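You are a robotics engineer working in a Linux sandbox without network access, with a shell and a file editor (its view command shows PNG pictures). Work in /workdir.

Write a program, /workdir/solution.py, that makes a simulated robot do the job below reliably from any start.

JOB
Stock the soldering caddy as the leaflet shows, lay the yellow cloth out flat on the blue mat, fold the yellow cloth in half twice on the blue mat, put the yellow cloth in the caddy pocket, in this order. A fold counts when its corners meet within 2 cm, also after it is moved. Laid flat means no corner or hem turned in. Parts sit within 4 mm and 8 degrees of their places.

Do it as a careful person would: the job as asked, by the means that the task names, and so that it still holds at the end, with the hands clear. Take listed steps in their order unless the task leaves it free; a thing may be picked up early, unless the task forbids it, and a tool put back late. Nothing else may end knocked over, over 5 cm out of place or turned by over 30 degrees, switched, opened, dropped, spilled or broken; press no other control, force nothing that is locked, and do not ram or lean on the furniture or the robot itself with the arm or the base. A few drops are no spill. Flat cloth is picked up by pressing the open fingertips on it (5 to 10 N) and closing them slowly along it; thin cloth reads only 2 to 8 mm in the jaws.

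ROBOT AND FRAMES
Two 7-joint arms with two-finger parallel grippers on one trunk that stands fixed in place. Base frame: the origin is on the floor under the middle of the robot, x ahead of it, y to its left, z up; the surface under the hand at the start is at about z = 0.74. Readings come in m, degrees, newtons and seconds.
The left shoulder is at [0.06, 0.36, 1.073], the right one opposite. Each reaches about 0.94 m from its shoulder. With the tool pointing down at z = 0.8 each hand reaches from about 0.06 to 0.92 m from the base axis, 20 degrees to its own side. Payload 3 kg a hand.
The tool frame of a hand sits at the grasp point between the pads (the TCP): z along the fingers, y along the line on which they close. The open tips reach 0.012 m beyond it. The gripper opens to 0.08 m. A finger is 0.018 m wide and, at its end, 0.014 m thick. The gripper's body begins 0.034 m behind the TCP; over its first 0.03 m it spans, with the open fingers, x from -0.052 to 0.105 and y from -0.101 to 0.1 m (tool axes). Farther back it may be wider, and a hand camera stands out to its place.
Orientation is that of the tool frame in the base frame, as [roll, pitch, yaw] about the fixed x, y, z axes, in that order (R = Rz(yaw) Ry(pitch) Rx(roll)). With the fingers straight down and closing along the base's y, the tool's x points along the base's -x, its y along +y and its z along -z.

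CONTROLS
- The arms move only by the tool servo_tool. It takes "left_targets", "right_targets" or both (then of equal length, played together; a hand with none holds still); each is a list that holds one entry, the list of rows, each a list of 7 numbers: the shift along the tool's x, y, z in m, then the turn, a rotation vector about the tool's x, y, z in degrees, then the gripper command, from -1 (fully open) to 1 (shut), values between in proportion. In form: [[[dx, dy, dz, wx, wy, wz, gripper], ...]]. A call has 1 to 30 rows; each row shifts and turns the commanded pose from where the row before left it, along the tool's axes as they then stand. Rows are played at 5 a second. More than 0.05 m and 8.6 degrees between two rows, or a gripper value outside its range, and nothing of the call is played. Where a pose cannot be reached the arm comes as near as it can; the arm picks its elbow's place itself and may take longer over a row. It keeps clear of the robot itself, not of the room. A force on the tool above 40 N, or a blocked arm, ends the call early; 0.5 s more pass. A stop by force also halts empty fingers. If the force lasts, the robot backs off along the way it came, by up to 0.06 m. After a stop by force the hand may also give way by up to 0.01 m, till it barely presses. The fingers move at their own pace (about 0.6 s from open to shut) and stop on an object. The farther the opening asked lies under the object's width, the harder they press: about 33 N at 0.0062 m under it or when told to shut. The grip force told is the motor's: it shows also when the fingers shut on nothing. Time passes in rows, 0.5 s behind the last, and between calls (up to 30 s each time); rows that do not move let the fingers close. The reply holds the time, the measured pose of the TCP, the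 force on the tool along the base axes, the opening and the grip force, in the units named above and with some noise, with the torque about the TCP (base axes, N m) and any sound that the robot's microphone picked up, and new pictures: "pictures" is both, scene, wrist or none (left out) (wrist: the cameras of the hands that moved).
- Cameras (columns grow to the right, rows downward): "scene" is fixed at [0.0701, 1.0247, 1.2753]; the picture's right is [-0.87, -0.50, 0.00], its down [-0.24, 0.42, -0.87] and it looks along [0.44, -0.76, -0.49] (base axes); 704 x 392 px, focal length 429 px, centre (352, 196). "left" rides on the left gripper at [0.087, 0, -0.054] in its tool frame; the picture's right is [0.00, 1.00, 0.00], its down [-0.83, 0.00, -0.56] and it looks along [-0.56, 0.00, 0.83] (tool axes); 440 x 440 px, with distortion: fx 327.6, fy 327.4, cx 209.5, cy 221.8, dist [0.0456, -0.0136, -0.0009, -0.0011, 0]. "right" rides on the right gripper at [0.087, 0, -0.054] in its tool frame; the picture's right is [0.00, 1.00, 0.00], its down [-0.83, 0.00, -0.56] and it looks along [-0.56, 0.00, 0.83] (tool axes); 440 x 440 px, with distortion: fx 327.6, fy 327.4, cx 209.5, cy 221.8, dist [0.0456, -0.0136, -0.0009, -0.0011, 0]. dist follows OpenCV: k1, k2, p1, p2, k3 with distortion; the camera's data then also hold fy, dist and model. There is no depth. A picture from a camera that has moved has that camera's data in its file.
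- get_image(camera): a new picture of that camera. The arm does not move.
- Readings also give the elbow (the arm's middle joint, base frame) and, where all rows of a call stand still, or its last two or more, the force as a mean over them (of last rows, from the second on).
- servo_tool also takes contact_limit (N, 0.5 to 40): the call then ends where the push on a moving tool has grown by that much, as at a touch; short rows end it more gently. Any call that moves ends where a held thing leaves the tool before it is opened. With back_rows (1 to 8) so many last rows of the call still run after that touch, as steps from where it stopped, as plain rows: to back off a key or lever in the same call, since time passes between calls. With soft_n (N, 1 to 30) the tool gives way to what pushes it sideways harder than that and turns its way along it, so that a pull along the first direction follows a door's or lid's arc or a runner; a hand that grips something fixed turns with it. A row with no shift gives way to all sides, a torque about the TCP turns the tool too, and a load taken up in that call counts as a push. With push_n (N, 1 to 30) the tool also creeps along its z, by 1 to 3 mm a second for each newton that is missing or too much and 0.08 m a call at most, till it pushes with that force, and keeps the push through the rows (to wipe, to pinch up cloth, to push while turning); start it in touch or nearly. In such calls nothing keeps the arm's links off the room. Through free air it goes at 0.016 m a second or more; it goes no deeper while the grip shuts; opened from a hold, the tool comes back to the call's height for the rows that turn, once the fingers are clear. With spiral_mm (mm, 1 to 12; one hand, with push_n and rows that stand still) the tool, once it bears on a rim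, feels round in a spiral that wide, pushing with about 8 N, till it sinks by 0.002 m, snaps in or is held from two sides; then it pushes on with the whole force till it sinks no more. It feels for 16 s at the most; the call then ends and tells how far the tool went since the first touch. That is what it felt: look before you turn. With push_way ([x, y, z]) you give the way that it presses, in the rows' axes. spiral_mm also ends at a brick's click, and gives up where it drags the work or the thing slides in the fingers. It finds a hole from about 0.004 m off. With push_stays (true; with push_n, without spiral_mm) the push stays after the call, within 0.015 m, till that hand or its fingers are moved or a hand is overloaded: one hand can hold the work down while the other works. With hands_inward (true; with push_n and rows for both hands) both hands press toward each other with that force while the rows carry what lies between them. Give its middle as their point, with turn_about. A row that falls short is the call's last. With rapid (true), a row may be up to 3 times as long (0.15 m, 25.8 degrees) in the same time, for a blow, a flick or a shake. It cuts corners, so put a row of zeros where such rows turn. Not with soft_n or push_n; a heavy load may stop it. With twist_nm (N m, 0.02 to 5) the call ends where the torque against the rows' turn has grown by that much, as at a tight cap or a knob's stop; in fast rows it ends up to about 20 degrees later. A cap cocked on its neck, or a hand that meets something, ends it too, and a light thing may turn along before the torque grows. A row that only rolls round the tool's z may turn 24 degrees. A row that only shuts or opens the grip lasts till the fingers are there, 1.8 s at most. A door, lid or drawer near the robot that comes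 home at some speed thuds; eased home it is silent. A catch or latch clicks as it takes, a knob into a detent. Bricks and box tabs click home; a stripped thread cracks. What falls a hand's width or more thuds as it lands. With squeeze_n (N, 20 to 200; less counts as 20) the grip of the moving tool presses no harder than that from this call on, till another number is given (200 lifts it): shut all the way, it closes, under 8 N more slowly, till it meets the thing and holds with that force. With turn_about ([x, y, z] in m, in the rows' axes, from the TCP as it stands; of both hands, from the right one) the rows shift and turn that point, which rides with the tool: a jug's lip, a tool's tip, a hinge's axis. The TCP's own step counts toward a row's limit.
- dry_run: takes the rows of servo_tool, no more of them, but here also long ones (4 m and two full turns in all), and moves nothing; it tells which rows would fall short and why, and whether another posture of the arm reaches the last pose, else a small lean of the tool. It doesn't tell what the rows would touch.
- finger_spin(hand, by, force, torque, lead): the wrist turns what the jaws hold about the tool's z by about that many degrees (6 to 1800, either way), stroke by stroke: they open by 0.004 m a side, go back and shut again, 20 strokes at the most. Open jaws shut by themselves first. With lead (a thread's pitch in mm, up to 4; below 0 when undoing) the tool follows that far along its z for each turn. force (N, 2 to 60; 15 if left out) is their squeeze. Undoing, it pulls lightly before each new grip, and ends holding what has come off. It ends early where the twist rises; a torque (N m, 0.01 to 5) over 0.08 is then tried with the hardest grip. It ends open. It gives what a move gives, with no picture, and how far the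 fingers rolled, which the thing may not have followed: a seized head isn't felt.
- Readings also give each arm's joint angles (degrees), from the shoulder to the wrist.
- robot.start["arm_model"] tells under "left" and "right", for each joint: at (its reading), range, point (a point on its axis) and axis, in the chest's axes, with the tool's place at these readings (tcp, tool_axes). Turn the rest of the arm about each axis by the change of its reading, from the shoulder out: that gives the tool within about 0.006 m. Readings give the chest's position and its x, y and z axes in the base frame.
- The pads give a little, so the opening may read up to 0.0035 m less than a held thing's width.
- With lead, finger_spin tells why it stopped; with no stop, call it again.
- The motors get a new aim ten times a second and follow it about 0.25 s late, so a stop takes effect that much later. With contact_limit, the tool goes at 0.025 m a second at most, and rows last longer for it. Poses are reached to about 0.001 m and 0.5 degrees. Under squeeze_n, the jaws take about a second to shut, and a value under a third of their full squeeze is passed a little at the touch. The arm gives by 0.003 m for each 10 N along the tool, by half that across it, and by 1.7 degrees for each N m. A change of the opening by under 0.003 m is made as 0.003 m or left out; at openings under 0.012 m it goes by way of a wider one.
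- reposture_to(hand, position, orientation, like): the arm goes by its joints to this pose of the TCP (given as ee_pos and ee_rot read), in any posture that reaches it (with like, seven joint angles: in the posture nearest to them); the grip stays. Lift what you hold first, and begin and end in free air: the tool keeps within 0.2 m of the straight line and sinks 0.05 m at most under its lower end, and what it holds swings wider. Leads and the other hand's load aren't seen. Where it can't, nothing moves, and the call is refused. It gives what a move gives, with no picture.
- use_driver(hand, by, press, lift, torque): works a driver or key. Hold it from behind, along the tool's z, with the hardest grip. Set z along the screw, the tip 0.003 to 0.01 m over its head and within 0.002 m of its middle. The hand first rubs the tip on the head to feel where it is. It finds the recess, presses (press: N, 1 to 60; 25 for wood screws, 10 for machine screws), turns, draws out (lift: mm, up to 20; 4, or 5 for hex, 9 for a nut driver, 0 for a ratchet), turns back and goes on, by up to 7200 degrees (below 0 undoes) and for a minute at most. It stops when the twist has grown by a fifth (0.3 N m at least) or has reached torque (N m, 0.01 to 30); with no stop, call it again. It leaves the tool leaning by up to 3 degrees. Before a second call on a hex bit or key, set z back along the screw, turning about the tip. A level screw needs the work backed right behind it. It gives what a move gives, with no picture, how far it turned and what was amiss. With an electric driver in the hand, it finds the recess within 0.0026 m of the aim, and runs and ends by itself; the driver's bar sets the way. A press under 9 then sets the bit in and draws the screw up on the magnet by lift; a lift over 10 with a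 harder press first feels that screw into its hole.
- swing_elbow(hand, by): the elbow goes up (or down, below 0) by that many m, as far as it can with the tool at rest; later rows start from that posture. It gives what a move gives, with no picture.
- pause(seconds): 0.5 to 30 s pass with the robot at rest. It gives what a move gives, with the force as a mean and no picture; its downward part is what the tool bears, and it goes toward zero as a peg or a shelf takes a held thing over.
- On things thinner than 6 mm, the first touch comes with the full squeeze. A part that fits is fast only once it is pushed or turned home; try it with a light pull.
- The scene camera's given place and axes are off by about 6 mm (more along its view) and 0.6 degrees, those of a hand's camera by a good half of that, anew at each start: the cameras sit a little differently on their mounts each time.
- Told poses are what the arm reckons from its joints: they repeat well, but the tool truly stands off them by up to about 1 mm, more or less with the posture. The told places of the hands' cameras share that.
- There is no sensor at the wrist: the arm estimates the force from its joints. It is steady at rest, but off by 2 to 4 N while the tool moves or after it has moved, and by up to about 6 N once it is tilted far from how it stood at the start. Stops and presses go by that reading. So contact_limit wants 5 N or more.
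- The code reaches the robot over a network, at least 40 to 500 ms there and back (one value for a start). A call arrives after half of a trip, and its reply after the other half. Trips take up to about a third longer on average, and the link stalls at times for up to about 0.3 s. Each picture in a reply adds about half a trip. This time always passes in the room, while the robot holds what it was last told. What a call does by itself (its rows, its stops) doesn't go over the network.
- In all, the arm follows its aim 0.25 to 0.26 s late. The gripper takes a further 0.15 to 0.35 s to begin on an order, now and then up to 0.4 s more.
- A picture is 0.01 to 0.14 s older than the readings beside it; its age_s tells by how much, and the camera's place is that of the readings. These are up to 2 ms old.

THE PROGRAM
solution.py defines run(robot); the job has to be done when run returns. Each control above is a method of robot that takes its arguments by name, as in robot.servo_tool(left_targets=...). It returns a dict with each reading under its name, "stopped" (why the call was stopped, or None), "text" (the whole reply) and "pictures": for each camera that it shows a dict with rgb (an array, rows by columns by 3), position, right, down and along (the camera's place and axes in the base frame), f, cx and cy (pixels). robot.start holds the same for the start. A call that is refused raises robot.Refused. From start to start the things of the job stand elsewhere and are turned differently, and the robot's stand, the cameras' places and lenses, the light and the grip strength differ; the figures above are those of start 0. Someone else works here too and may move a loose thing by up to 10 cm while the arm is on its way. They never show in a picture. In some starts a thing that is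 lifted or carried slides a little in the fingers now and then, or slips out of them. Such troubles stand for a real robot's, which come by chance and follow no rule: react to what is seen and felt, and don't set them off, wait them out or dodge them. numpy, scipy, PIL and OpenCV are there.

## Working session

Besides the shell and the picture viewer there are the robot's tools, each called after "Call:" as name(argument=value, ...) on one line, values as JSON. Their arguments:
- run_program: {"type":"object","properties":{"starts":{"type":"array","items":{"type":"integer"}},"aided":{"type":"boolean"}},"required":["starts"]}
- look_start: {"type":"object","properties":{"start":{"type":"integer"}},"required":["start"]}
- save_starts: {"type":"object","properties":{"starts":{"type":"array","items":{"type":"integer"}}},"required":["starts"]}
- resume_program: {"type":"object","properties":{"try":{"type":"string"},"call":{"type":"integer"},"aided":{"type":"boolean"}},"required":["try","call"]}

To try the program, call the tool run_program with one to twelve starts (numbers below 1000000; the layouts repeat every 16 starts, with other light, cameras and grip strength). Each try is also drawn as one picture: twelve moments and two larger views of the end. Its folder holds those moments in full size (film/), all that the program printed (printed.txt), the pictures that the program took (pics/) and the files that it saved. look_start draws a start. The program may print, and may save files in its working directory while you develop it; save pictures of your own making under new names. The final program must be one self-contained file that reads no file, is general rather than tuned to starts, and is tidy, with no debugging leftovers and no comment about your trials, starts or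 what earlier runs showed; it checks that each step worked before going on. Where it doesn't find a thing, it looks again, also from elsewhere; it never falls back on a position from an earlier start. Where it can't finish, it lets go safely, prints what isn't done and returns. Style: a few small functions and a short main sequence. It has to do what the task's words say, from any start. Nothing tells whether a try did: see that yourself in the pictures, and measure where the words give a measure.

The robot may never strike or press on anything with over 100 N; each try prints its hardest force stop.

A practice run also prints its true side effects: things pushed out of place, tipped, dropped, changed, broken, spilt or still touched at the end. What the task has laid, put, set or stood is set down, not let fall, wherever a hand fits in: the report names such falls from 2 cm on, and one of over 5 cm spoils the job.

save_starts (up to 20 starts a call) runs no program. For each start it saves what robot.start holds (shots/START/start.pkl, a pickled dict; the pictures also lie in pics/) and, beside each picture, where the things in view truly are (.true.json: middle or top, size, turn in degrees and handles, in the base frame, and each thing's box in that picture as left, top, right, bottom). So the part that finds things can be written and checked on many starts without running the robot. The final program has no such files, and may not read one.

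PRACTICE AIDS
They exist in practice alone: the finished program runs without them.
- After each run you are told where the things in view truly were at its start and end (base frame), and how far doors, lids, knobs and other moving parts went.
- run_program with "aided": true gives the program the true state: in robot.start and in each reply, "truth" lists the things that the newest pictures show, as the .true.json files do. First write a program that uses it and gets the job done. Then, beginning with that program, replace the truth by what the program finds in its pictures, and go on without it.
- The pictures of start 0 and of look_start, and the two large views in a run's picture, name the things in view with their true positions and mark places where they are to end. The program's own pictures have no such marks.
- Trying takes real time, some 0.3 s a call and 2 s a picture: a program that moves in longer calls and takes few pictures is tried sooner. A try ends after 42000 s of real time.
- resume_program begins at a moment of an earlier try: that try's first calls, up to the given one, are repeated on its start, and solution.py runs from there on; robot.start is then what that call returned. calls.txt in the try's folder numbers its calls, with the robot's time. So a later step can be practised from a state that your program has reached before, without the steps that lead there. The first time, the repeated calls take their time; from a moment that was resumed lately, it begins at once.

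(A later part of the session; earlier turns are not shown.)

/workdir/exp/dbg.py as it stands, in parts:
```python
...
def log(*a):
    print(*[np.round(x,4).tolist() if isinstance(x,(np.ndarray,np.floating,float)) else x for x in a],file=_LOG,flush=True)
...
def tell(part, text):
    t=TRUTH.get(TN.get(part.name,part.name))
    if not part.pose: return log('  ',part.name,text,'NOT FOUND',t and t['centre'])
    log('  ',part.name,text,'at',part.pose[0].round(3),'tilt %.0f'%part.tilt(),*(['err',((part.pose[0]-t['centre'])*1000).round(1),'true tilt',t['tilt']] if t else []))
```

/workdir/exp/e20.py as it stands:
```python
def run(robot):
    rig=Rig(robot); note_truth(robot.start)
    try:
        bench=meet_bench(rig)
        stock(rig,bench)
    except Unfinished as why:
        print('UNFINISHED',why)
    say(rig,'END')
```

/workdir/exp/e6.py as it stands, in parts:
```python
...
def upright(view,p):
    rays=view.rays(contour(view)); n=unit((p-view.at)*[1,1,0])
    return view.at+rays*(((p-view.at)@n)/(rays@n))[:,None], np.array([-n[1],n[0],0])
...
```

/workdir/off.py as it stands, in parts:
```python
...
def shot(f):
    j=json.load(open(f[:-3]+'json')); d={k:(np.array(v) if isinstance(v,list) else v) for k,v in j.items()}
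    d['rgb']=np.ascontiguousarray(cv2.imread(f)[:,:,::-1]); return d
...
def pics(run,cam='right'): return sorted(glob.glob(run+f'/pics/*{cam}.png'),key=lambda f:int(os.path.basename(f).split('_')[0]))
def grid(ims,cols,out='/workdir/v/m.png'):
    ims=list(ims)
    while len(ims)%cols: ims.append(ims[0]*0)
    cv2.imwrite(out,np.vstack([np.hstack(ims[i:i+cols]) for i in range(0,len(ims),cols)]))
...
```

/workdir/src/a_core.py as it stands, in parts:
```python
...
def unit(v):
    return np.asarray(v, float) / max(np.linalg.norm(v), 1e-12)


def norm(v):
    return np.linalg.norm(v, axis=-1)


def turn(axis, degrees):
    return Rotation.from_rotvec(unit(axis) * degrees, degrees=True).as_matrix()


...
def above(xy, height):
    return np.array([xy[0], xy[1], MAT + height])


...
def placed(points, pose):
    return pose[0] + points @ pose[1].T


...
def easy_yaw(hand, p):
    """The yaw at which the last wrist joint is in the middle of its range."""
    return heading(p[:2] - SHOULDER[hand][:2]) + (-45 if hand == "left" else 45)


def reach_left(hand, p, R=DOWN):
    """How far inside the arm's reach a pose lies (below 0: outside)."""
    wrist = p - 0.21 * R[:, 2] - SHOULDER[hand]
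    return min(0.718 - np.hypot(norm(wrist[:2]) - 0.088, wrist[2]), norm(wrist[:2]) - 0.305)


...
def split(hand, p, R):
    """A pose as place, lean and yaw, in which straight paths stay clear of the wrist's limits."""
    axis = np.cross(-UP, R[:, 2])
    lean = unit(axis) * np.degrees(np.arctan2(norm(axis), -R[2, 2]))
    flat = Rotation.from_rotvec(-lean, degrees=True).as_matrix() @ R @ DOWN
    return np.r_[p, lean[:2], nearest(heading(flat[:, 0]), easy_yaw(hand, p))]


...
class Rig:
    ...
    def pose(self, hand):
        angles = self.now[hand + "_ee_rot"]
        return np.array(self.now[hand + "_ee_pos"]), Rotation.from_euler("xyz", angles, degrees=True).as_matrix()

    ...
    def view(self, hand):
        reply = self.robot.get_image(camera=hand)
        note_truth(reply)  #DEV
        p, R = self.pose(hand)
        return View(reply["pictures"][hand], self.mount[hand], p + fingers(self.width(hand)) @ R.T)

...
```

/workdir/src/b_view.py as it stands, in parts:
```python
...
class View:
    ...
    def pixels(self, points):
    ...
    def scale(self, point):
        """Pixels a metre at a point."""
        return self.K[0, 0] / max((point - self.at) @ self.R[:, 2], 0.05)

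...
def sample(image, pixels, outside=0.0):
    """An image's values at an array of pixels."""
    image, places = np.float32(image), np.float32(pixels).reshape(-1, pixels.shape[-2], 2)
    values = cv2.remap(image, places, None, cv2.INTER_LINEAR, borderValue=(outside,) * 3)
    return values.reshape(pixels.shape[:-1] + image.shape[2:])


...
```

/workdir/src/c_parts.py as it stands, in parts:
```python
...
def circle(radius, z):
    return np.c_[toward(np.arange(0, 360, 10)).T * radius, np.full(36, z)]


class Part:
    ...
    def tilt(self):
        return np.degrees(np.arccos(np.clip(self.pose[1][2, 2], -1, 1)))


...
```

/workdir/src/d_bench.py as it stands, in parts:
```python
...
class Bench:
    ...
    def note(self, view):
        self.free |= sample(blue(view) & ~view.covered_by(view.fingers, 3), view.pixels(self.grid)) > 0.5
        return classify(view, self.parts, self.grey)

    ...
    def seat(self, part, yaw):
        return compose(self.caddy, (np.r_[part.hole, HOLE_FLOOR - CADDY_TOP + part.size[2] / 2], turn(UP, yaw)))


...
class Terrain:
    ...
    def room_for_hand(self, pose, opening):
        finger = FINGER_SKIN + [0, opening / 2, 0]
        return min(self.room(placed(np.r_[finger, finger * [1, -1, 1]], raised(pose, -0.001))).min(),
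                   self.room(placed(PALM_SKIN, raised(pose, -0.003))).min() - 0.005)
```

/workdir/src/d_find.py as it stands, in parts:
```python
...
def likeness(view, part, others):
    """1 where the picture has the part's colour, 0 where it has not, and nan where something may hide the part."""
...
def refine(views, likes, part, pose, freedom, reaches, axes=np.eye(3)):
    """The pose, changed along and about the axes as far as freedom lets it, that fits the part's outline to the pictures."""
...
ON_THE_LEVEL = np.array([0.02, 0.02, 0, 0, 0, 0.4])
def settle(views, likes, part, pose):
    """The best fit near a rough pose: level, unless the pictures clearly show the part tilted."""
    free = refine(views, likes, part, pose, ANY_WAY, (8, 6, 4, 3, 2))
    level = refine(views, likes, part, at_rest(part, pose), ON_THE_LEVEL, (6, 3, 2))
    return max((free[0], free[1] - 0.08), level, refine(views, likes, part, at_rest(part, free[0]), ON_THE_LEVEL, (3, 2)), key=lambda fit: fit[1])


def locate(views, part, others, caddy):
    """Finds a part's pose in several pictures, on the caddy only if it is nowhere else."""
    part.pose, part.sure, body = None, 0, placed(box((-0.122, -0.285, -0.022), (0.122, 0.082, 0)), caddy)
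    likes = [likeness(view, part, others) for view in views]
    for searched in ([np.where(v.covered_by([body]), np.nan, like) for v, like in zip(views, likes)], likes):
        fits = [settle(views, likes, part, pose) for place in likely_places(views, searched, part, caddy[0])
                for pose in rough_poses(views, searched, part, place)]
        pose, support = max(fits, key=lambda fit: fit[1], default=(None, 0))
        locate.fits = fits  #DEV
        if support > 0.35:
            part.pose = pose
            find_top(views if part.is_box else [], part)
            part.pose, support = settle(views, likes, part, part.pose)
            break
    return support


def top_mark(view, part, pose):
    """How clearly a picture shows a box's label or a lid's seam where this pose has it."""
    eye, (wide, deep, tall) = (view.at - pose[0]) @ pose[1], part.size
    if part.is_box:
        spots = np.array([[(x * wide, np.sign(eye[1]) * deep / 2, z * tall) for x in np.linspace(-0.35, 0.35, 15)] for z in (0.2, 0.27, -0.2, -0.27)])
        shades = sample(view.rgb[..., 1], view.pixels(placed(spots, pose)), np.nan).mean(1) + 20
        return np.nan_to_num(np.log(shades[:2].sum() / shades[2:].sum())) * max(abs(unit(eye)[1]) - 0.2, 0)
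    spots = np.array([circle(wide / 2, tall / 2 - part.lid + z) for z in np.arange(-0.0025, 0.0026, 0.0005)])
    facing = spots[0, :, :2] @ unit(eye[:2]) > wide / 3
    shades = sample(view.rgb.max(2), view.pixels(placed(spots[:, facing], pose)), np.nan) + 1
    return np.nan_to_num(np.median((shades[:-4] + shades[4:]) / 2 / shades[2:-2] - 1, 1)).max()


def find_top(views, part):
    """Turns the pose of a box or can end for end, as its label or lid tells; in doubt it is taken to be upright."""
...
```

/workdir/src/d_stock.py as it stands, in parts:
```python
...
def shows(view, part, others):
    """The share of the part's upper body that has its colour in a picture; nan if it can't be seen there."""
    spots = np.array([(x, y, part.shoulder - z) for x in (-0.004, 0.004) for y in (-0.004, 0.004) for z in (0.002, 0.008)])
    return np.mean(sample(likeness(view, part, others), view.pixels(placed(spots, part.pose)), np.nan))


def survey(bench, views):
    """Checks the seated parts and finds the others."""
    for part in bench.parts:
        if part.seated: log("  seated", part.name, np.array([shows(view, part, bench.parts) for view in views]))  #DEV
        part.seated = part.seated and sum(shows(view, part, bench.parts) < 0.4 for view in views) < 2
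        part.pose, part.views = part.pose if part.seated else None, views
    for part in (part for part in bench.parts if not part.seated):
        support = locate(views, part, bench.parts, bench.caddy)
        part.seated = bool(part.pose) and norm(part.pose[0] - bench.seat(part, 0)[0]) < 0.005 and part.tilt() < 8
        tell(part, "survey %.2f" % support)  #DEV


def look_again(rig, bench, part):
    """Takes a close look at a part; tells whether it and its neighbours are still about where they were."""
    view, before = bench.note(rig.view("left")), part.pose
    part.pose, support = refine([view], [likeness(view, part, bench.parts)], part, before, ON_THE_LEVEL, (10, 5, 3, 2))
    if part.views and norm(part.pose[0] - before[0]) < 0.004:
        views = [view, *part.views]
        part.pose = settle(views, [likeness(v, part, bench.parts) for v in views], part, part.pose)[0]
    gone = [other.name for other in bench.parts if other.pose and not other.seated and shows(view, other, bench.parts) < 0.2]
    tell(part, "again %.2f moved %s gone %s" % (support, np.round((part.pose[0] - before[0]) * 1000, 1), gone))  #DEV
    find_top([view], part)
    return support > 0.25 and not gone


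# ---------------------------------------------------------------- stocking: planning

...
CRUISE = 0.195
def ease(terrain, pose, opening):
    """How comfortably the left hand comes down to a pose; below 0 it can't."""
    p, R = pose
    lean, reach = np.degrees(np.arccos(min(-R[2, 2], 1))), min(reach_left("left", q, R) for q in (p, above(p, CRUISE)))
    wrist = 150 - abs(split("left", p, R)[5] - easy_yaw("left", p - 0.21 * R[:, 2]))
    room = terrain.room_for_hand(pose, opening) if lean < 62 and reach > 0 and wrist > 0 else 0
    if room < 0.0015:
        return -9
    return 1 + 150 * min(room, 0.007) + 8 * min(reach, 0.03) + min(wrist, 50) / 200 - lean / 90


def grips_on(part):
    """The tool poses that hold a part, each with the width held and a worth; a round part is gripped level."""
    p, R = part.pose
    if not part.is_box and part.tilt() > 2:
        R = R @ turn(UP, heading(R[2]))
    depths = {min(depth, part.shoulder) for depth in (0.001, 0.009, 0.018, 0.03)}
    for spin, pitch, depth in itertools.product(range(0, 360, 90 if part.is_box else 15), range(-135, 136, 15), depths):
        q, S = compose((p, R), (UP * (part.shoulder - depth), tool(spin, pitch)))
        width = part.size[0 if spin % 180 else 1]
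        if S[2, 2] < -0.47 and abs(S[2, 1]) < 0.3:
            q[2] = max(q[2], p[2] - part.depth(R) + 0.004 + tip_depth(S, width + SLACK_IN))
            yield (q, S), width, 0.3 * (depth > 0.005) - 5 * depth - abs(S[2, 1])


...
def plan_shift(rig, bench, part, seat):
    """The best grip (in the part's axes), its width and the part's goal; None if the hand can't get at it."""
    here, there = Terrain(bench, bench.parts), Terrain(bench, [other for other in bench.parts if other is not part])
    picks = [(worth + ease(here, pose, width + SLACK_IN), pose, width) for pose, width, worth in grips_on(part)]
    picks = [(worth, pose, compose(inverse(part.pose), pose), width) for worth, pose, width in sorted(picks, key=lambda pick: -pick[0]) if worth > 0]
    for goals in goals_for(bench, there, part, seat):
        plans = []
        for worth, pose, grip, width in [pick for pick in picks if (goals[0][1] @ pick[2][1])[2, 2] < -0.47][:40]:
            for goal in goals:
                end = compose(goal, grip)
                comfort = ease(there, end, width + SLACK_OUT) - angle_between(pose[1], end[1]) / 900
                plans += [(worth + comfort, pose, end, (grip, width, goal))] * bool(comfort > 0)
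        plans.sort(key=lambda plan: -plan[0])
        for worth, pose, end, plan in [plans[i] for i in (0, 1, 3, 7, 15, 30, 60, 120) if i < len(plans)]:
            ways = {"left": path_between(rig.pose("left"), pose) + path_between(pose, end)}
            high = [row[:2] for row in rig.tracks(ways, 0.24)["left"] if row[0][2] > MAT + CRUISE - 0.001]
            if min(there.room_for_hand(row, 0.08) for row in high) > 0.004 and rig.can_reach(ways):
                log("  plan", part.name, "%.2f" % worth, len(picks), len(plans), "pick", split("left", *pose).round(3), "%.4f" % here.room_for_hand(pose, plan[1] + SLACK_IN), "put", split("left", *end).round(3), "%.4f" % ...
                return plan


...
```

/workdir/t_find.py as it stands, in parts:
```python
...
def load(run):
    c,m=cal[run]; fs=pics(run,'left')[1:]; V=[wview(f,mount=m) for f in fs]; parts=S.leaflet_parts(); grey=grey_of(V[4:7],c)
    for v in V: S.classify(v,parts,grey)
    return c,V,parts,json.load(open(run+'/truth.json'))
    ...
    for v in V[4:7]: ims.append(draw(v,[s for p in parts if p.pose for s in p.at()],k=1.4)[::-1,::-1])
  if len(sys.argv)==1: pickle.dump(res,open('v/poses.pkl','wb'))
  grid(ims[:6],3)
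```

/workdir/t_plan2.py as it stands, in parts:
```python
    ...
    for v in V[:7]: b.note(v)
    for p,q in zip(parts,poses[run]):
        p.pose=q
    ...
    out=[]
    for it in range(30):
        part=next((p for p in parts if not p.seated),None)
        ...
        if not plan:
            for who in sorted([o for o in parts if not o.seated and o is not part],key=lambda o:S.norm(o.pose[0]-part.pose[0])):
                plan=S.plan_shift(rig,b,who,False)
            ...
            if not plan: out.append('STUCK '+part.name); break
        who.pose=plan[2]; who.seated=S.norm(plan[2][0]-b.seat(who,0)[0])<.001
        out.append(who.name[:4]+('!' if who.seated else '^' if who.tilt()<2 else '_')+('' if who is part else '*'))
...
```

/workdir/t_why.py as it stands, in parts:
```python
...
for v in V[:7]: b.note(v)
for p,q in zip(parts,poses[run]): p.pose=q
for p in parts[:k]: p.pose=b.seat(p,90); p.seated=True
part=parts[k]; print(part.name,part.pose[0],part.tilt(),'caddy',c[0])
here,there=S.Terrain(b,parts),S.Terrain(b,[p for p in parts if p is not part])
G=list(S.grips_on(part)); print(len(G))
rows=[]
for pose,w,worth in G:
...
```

```bash
cd /workdir && python3 t_plan2.py 400 | cut -c1-220 | head -16; python3 t_plan2.py 401 | cut -c1-220 | head -12;  python3 t_plan2.py 403 | cut -c1-220 | sed -n 1,20p
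```

```text
400 swab! clea! flux! sold! brai_ brai_ brai_ brai_ brai_ brai_ brai_ brai_ brai_ brai_ brai_ brai_ brai_ brai_ brai_ brai_ brai_ brai_ brai_ brai_ brai_ brai_ brai_ brai_ brai_ brai_ 24s
  top swab box [0.302, -0.302] 0
  top solder tube [0.023, -0.018] 0
  top braid box [0.008, -0.008, -0.224, 0.224] 0
  top tinner pot [0.023, -0.019] 0
  top paste jar [0.024, -0.019] 0
  plan swab box 4.97 69 65 pick [0.486, 0.416, 0.817, -0.0, -0.0, -95.977] 0.0046 put [0.663, 0.172, 0.821, -0.0, 0.0, -90.06] 0.0940 w 0.024
  plan cleaner bottle 5.03 303 432 pick [0.698, 0.384, 0.816, -0.0, -0.0, -107.752] 0.0050 put [0.663, 0.234, 0.819, 0.0, 0.0, -105.06] 0.0250 w 0.04
  plan flux bottle 4.77 79 279 pick [0.765, 0.278, 0.793, 0.0, 0.0, -1.81] 0.0050 put [0.611, 0.172, 0.807, 0.0, 0.0, -0.06] 0.0120 w 0.028
  plan solder tube 5.03 429 408 pick [0.535, 0.327, 0.819, 0.0, 0.0, -3.347] 0.0050 put [0.611, 0.234, 0.823, 0.0, 0.0, -0.06] 0.0210 w 0.02
  plan braid box 5.00 24 260 pick [0.492, 0.301, 0.776, 0.0, 0.0, -89.938] 0.0050 put [0.534, 0.524, 0.764, 0.0, 0.0, -59.938] 0.0969 w 0.018
  plan braid box 4.79 20 222 pick [0.534, 0.524, 0.764, 0.0, 0.0, -59.938] 0.0034 put [0.534, 0.524, 0.764, 0.0, 0.0, -59.938] 0.0969 w 0.018
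  plan braid box 4.79 20 222 pick [0.534, 0.524, 0.764, 0.0, 0.0, -59.938] 0.0034 put [0.534, 0.524, 0.764, 0.0, 0.0, -59.938] 0.0969 w 0.018
  plan braid box 4.79 20 222 pick [0.534, 0.524, 0.764, 0.0, 0.0, -59.938] 0.0034 put [0.534, 0.524, 0.764, 0.0, 0.0, -59.938] 0.0969 w 0.018
  plan braid box 4.79 20 222 pick [0.534, 0.524, 0.764, 0.0, 0.0, -59.938] 0.0034 put [0.534, 0.524, 0.764, 0.0, 0.0, -59.938] 0.0969 w 0.018
  plan braid box 4.79 20 222 pick [0.534, 0.524, 0.764, 0.0, 0.0, -59.938] 0.0034 put [0.534, 0.524, 0.764, 0.0, 0.0, -59.938] 0.0969 w 0.018
401 clea^* tinn^* sold^* sold^* sold^* sold^* sold^* sold^* sold^* sold^* sold^* sold^* sold^* sold^* sold^* sold^* sold^* sold^* sold^* sold^* sold^* sold^* sold^* sold^* sold^* sold^* sold^* sold^* sold^* sold^* 65s
  top swab box [-0.13, 0.13] 0
  top solder tube [0.022, -0.021] 0
  top braid box [-2.344, 2.344, 0.033, -0.033] 0
  top tinner pot [0.024, -0.015] 0
  top paste jar [0.021, -0.02] 0
  plan cleaner bottle 5.03 155 797 pick [0.62, 0.484, 0.816, -0.0, 0.0, -91.7] 0.0050 put [0.456, 0.659, 0.806, 0.0, 0.0, -90.0] 0.1098 w 0.04
  plan tinner pot 3.91 5 73 pick [0.534, 0.535, 0.78, 2.878, -7.39, -102.262] 0.0030 put [0.596, 0.659, 0.774, 29.987, -0.868, -91.657] 0.0120 w 0.045
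  plan solder tube 5.03 424 745 pick [0.556, 0.46, 0.819, 0.0, 0.0, -93.513] 0.0050 put [0.516, 0.579, 0.809, 0.0, 0.0, -90.0] 0.0525 w 0.02
  plan solder tube 5.04 335 722 pick [0.516, 0.579, 0.809, 0.0, -0.0, -90.0] 0.0050 put [0.516, 0.579, 0.809, 0.0, -0.0, -90.0] 0.0525 w 0.02
  plan solder tube 5.04 335 722 pick [0.516, 0.579, 0.809, 0.0, -0.0, -90.0] 0.0050 put [0.516, 0.579, 0.809, 0.0, -0.0, -90.0] 0.0525 w 0.02
  plan solder tube 5.04 335 722 pick [0.516, 0.579, 0.809, 0.0, -0.0, -90.0] 0.0050 put [0.516, 0.579, 0.809, 0.0, -0.0, -90.0] 0.0525 w 0.02
403 swab! clea! flux_ flux^ flux! sold! brai! mask! tinn^ tinn^ tinn^ tinn^ tinn^ tinn^ tinn^ tinn^ tinn^ tinn^ tinn^ tinn^ tinn^ tinn^ tinn^ tinn^ tinn^ tinn^ tinn^ tinn^ tinn^ tinn^ 60s
  top swab box [0.147, -0.147] 0
  top solder tube [0.022, -0.019] 0
  top braid box [0.521, -0.521, -0.015, 0.015] 0
  top tinner pot [0.025, 0.004] 0
  top paste jar [0.01, 0.098] 0
  plan swab box 4.77 54 63 pick [0.502, 0.327, 0.817, -0.0, 0.0, -110.04] 0.0034 put [0.563, 0.174, 0.821, -0.0, -0.0, -89.932] 0.0520 w 0.024
  plan cleaner bottle 5.03 195 428 pick [0.581, 0.386, 0.816, 0.0, -0.0, -93.502] 0.0050 put [0.563, 0.236, 0.82, 0.0, -0.0, -89.932] 0.0330 w 0.04
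  plan flux bottle 4.70 9 108 pick [0.679, 0.287, 0.758, -0.386, -14.995, -1.474] 0.0050 put [0.489, 0.62, 0.758, -0.386, -14.995, -1.474] 0.0840 w 0.028
  plan flux bottle 3.67 17 16 pick [0.497, 0.62, 0.759, 1.158, 44.985, -1.474] 0.0050 put [0.479, 0.62, 0.793, -0.0, -45.0, -0.0] 0.1198 w 0.028
  plan flux bottle 4.83 216 283 pick [0.484, 0.62, 0.793, 0.0, -0.0, -0.0] 0.0054 put [0.511, 0.174, 0.807, 0.0, -0.0, 0.068] 0.0128 w 0.028
  plan solder tube 5.03 540 335 pick [0.579, 0.439, 0.809, 0.0, -0.0, -6.469] 0.0050 put [0.511, 0.236, 0.823, 0.0, -0.0, 0.068] 0.0210 w 0.02
  plan braid box 4.59 25 7 pick [0.372, 0.38, 0.793, -0.0, 0.0, -25.987] 0.0034 put [0.463, 0.174, 0.797, -0.0, -0.0, 0.068] 0.0104 w 0.048
  plan mask bottle 4.37 124 82 pick [0.436, 0.347, 0.797, -9.52, -11.592, -39.395] 0.0046 put [0.463, 0.236, 0.801, -10.594, -10.619, -44.932] 0.0090 w 0.024
  plan tinner pot 4.21 40 692 pick [0.454, 0.438, 0.779, -21.302, -0.972, -87.386] 0.0030 put [0.484, 0.62, 0.774, -0.0, 0.0, -78.292] 0.0855 w 0.045
  plan tinner pot 5.04 375 798 pick [0.484, 0.62, 0.766, 0.0, -0.0, 0.0] 0.0050 put [0.484, 0.62, 0.766, 0.0, -0.0, 0.0] 0.0905 w 0.045
  plan tinner pot 5.04 375 798 pick [0.484, 0.62, 0.766, 0.0, -0.0, 0.0] 0.0050 put [0.484, 0.62, 0.766, 0.0, -0.0, 0.0] 0.0905 w 0.045
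  plan tinner pot 5.04 375 798 pick [0.484, 0.62, 0.766, 0.0, -0.0, 0.0] 0.0050 put [0.484, 0.62, 0.766, 0.0, -0.0, 0.0] 0.0905 w 0.045
  plan tinner pot 5.04 375 798 pick [0.484, 0.62, 0.766, 0.0, -0.0, 0.0] 0.0050 put [0.484, 0.62, 0.766, 0.0, -0.0, 0.0] 0.0905 w 0.045
  plan tinner pot 5.04 375 798 pick [0.484, 0.62, 0.766, 0.0, -0.0, 0.0] 0.0050 put [0.484, 0.62, 0.766, 0.0, -0.0, 0.0] 0.0905 w 0.045
```

```bash
cd /workdir && cat > t_box.py <<'EOF'
from t_find import *
poses=pickle.load(open('v/poses.pkl','rb')); ims=[]
for run in sorted(cal):
    c,V,parts,T=load(run); row=[]
    for k in (0,4):
        p=parts[k]; p.pose=poses[run][k]; hv=V[7+(0 if k==0 else 4)]
        S.find_top(V[4:7],p); t=T[p.name]
        for v in V[4:7]+[hv]:
            u=v.pixels(p.pose[0]); sc=v.scale(p.pose[0])*.06; up=v.pixels(p.pose[0]+p.pose[1][:,2]*p.size[2]/2)
            im=v.shot['rgb'][:,:,::-1].copy()
            M=np.array([[-60/sc,0,60+u[0]*60/sc],[0,-60/sc,60+u[1]*60/sc]]); im=cv2.warpAffine(im,M,(120,120),flags=cv2.INTER_CUBIC)
            cv2.circle(im,tuple(np.int32(M@np.r_[up,1]).tolist()),3,(0,255,0),-1); row.append(im)
        cv2.putText(row[-4],'%s %.0f/%d'%(run[-3:],p.tilt(),t['tilt']),(2,12),0,.45,(0,255,255),1)
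    ims+=row
grid(ims,8)
EOF
python3 t_box.py
```

```text
(no output)
```

View /workdir/v/m.png

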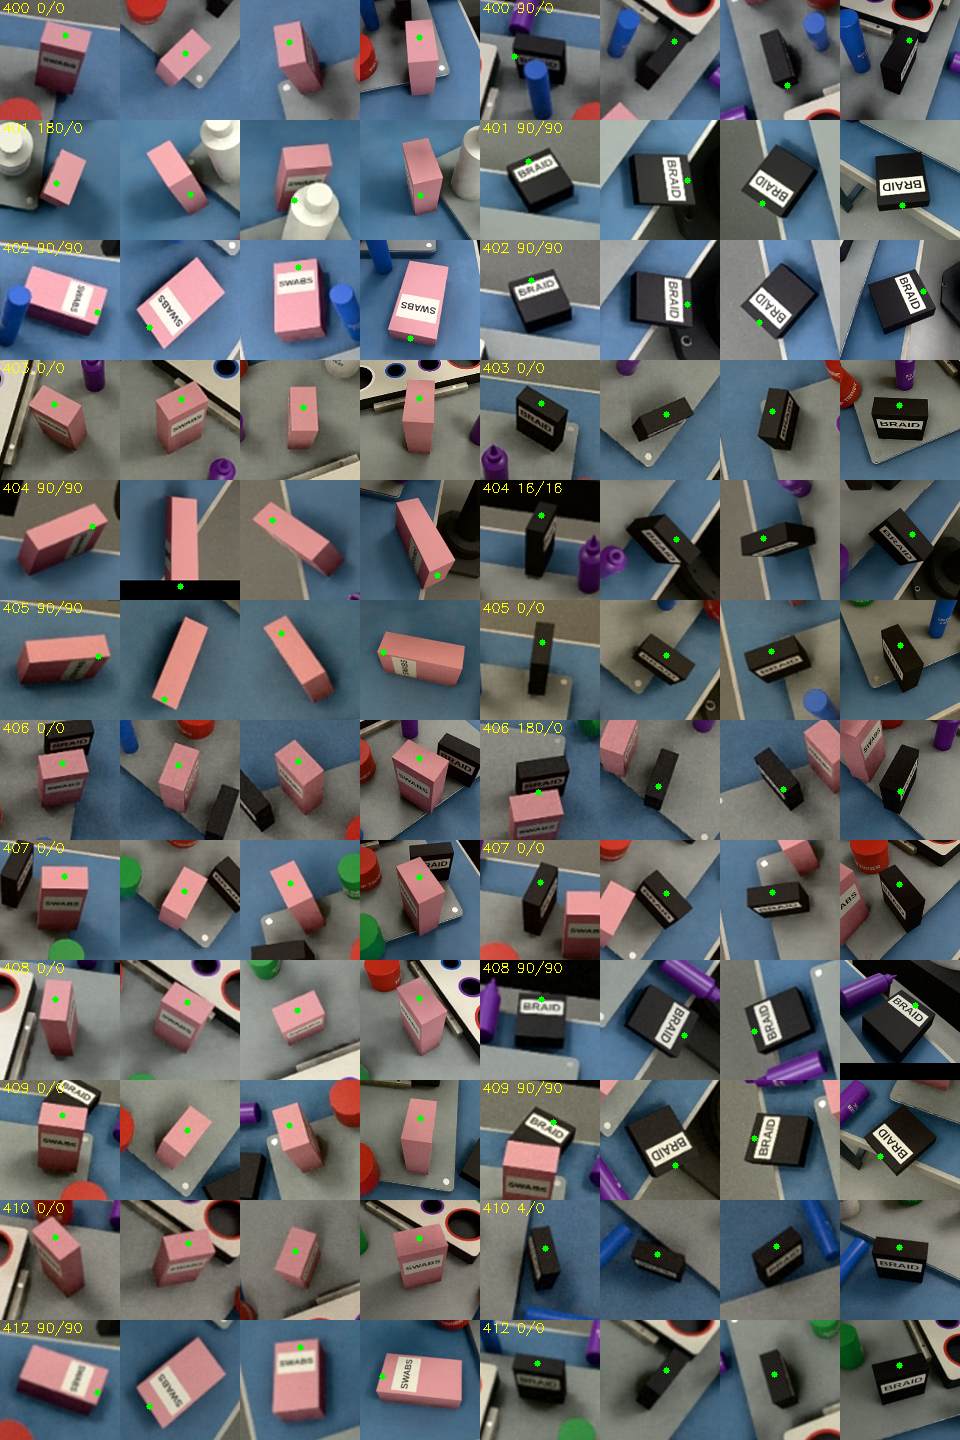

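```bash
cd /workdir && python3 - <<'EOF'
s=open('src/d_find.py').read()
s=s.replace('''            part.pose = pose
            find_top(views if part.is_box else [], part)
            part.pose, support = settle(views, likes, part, part.pose)
            break
''','''            part.pose = pose
            break
''')
old=s[s.index('def top_mark'):]
new='''def top_mark(view, like, part, pose):
    """How clearly a picture shows a box's label or a lid's seam where this pose has it."""
    eye, (wide, deep, tall) = (view.at - pose[0]) @ pose[1], part.size
    if part.is_box:
        spots = np.array([[(x * wide, np.sign(eye[1]) * deep / 2, z * tall) for x in np.linspace(-0.35, 0.35, 15)] for z in (0.2, 0.27, -0.2, -0.27)])
        shades = sample(view.rgb[..., 1] + 0 * like, view.pixels(placed(spots, pose)), np.nan) + 20
        return np.nan_to_num(np.log(shades[:2].sum(0) / shades[2:].sum(0))).mean() * max(abs(unit(eye)[1]) - 0.2, 0) / 3
    spots = np.array([circle(wide / 2, tall / 2 - part.lid + z) for z in np.arange(-0.0025, 0.0026, 0.0005)])
    facing = spots[0, :, :2] @ unit(eye[:2]) > wide / 3
    shades = sample(view.rgb.max(2) + 0 * like, view.pixels(placed(spots[:, facing], pose)), np.nan) + 1
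    return np.median(np.nan_to_num((shades[:-4] + shades[4:]) / 2 / shades[2:-2] - 1), 1).max()


def find_top(views, likes, part):
    """Turns the pose of a box or can end for end, as its label or lid tells; in doubt it is taken to be upright."""
    turns = (0, 180, 90, 270)[:4 if part.is_box and part.size[2] < 1.2 * part.size[0] else 2]
    if part.is_box or part.lid:
        poses = [(part.pose[0], part.pose[1] @ turn([0, 1, 0], a)) for a in turns]
        marks = np.array([sum(top_mark(*seen, part, pose) for seen in zip(views, likes)) + 0.03 * pose[1][2, 2] for pose in poses])
        if views: log("  top", part.name, marks.round(3), part.sure)  #DEV
        marks[0] += part.sure
        part.pose, part.sure = poses[np.argmax(marks)], np.diff(np.sort(marks))[-1]
'''
s=s.replace(old,new)
open('src/d_find.py','w').write(s)

s=open('src/d_stock.py').read()
old=s[s.index('    for part in (part for part in bench.parts if not part.seated):\n        support = locate'):s.index('def look_again')]
new='''    loose = [part for part in bench.parts if not part.seated]
    for part in loose:
        locate(views, part, bench.parts, bench.caddy)
    for part in (part for part in loose if part.pose):
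        likes = [likeness(view, part, bench.parts) for view in views]
        find_top(views if part.is_box else [], likes, part)
        part.pose, support = settle(views, likes, part, part.pose)
        part.seated = norm(part.pose[0] - bench.seat(part, 0)[0]) < 0.005 and part.tilt() < 8
        tell(part, "survey %.2f" % support)  #DEV


'''
s=s.replace(old,new)
old=s[s.index('def look_again'):s.index('# ---------------------------------------------------------------- stocking: planning')]
new='''def look_again(rig, bench, part):
    """Takes a close look at a part; tells whether it and its neighbours are still about where they were."""
    views, before = [bench.note(rig.view("left")), *part.views], part.pose
    likes = [likeness(view, part, bench.parts) for view in views]
    part.pose, support = refine(views[:1], likes, part, before, ON_THE_LEVEL, (10, 5, 3, 2))
    if part.views and norm(part.pose[0] - before[0]) < 0.004:
        part.pose = settle(views, likes, part, part.pose)[0]
    gone = [other.name for other in bench.parts if other.pose and not other.seated and shows(views[0], other, bench.parts) < 0.2]
    tell(part, "again %.2f moved %s gone %s" % (support, np.round((part.pose[0] - before[0]) * 1000, 1), gone))  #DEV
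    find_top(views[:1], likes, part)
    return support > 0.25 and not gone


'''
s=s.replace(old,new)
s=s.replace('''    for spin, pitch, depth in itertools.product(range(0, 360, 90 if part.is_box else 15), range(-135, 136, 15), depths):
''','''    pitches = {side * pitch for side in (1, -1) for pitch in (0, 15, 30, 35, 40, 45, 60, 75, 90, 105, 120)}
    for spin, pitch, depth in itertools.product(range(0, 360, 90 if part.is_box else 15), pitches, depths):
''')
s=s.replace('''        for worth, pose, grip, width in [pick for pick in picks if (goals[0][1] @ pick[2][1])[2, 2] < -0.47][:40]:
            for goal in goals:
''','''        for worth, pose, grip, width in picks:
            for goal in goals * (len(plans) < 200):
''')
s=s.replace('''    lean, reach = np.degrees(np.arccos(min(-R[2, 2], 1))), min(reach_left("left", q, R) for q in (p, above(p, CRUISE)))
    wrist = 150 - abs(split("left", p, R)[5] - easy_yaw("left", p - 0.21 * R[:, 2]))
    room = terrain.room_for_hand(pose, opening) if lean < 62 and reach > 0 and wrist > 0 else 0
    if room < 0.0015:
        return -9
    return 1 + 150 * min(room, 0.007) + 8 * min(reach, 0.03) + min(wrist, 50) / 200 - lean / 90
''','''    reach = min(reach_left("left", q, R) for q in (p, above(p, CRUISE))) if R[2, 2] < -0.47 else 0
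    room = terrain.room_for_hand(pose, opening) if reach > 0 else 0
    wrist = 150 - abs(split("left", p, R)[5] - easy_yaw("left", p - 0.21 * R[:, 2])) if room > 0.0015 else 0
    if wrist <= 0:
        return -9
    return 1 + 150 * min(room, 0.007) + 8 * min(reach, 0.03) + min(wrist, 50) / 200 - np.arccos(min(-R[2, 2], 1)) / 1.6
''')
open('src/d_stock.py','w').write(s)
s=open('t_plan2.py').read()
old=s[s.index("    for p,q in zip(parts,poses[run]):"):s.index("    out=[]")]
new='''    for p,q in zip(parts,poses[run]): p.pose=q
    for p in parts:
        vs=V[4:7] if p.is_box else [V[7+['swab','clea','flux','sold','brai','mask','past','tinn'].index(p.name[:4])]]
        S.find_top(vs,[S.likeness(v,p,parts) for v in vs],p)
    moved=[]
'''
s=s.replace(old,new).replace("if not o.seated and o is not part]","if not o.seated and o is not part and o not in moved]").replace("        who.pose=plan[2];","        moved.append(who); who.pose=plan[2];").replace('range(30)','range(20)')
open('t_plan2.py','w').write(s)
EOF
./build.sh src/a_core.py src/b_view.py exp/dbg.py src/c_parts.py src/d_find.py src/d_bench.py src/d_stock.py exp/e20.py; (python3 t_plan2.py 400 401 402 403 404 405 > /tmp/a.txt &  python3 t_plan2.py 406 407 408 409 410 412 > /tmp/b.txt; wait); cat /tmp/a.txt /tmp/b.txt | grep -E '^4|top .*box'
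```

```text
1032 solution.py
400 swab! clea! flux! sold! brai! mask_ mask^ mask! tinn! past! 22s
  top swab box [0.124, -0.124] 0
  top braid box [0.056, -0.056, -0.001, 0.001] 0
401 swab! clea! flux! sold! brai_ brai^ brai! mask! tinn^ tinn! past! 23s
  top swab box [0.05, -0.05] 0
  top braid box [-0.78, 0.78, 0.004, -0.004] 0
402 swab^ swab! clea! flux! sold! brai_ brai^ brai! mask! tinn! past! 17s
  top swab box [0.111, -0.111] 0
  top braid box [-0.743, 0.743, -0.001, 0.001] 0
403 swab! clea! flux_ flux^ flux! sold! brai! mask! tinn^ tinn! past^ past! 19s
  top swab box [0.072, -0.072] 0
  top braid box [0.196, -0.196, -0.004, 0.004] 0
404 swab^ swab! clea^ clea! flux! sold^ sold! mask^* brai^ brai! mask! tinn^ tinn! past! 27s
  top swab box [0.037, -0.037] 0
  top braid box [0.153, -0.153, 0.006, -0.006] 0
405 swab^ swab! clea! flux! sold! brai! mask! tinn^ tinn! past! 19s
  top swab box [0.046, -0.046] 0
  top braid box [0.16, -0.16, 0.002, -0.002] 0
406 swab! clea^ clea! flux! sold! brai! mask! tinn! past_ past^ past! 19s
  top swab box [0.077, -0.077] 0
  top braid box [0.03, -0.03, 0.011, -0.011] 0
407 swab! clea! flux! sold! brai! mask_ mask^ mask! tinn! past! 20s
  top swab box [0.121, -0.121] 0
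  top braid box [0.151, -0.151, 0.004, -0.004] 0
408 swab! clea! flux! sold! past^* tinn^* STUCK braid box 12s
  top swab box [0.075, -0.075] 0
  top braid box [-0.787, 0.787, -0.003, 0.003] 0
409 swab! clea^ clea! flux! sold! brai_ brai^ brai! mask_ mask^ mask! tinn! past! 21s
  top swab box [0.115, -0.115] 0
  top braid box [-0.649, 0.649, 0.003, -0.003] 0
410 swab! clea! flux_ flux^ flux! sold^ sold! brai^ brai! tinn^* mask_ mask^ mask! tinn! past! 25s
  top swab box [0.066, -0.066] 0
  top braid box [0.181, -0.181, 0.003, -0.003] 0
412 swab^ swab! clea! past^* brai^* tinn^* sold^* mask_* STUCK flux bottle 12s
  top swab box [-0.147, 0.147] 0
  top braid box [0.184, -0.184, 0.002, -0.002] 0
```

```bash
cd /workdir && sed -i 's/^for p in parts\[:k\]/for p in parts:\n    if p.is_box: S.find_top(V[4:7],[S.likeness(v,p,parts) for v in V[4:7]],p)\nfor p in parts[:k]/' t_why.py && python3 t_why.py 408 4 | head -10; cp v/m.png v/a.png; python3 t_why.py 412 2 | head -10; python3 - <<'EOF'
import cv2,numpy as np,glob
from off import pics
a,b=cv2.imread('v/a.png'),cv2.imread('v/m.png')
r=[cv2.resize(cv2.imread(pics('runs/025_start%d'%s,'left')[k])[::-1,::-1],(a.shape[1]//2,a.shape[1]//2)) for s,k in ((408,6),(408,12),(412,6),(412,10))]
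r=np.hstack(r); top=np.hstack([a,b])[:,:r.shape[1]]
cv2.imwrite('v/m.png',np.vstack([top,r]))
EOF
```

```text
braid box [0.261 0.426 0.749] 90.0 caddy [0.434 0.255 0.772]
72
[[ -0.001  -9.      0.048  -0.154  -0.154   0.253   0.425   0.758   1.613 -14.913   6.174]
 [ -0.001  -9.      0.048  -0.162  -0.162   0.244   0.424   0.758   1.613 -14.913   6.174]
 [ -0.001  -9.      0.048  -0.17   -0.17    0.236   0.423   0.758   1.613 -14.913   6.174]
 [ -0.001  -9.      0.048  -0.146  -0.146   0.261   0.426   0.758   1.613 -14.913   6.174]
 [ -0.001  -9.      0.048  -0.101  -0.101   0.253   0.425   0.756   0.     -0.      6.174]
 [ -0.001  -9.      0.048  -0.11   -0.11    0.244   0.424   0.756   0.     -0.      6.174]
 [ -0.001  -9.      0.048  -0.118  -0.118   0.236   0.423   0.756   0.     -0.      6.174]
 [ -0.001  -9.      0.048  -0.093  -0.093   0.261   0.426   0.756   0.     -0.      6.174]]
flux bottle [0.675 0.236 0.76 ] 81.98235129172953 caddy [0.486 0.206 0.772]
162
[[   0.001   -9.       0.028    0.234    0.234    0.675    0.236    0.768  -14.911  -22.991 -179.128]
 [   0.001   -9.       0.028    0.239    0.239    0.68     0.236    0.768  -14.911  -22.991 -179.128]
 [   0.001   -9.       0.028    0.24     0.246    0.688    0.236    0.768  -14.911  -22.991 -179.128]
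 [  -0.006   -9.       0.028   -0.008    0.015    0.675    0.236    0.76     0.059   51.982 -180.065]
 [  -0.006   -9.       0.028   -0.012    0.011    0.68     0.236    0.761    0.059   51.982 -180.065]
 [  -0.006   -9.       0.028   -0.02     0.003    0.688    0.236    0.762    0.059   51.982 -180.065]
 [  -0.006   -9.       0.028    0.007    0.027    0.675    0.236    0.76     0.053   46.982 -180.065]
 [  -0.006   -9.       0.028    0.002    0.023    0.68     0.236    0.761    0.053   46.982 -180.065]]
```

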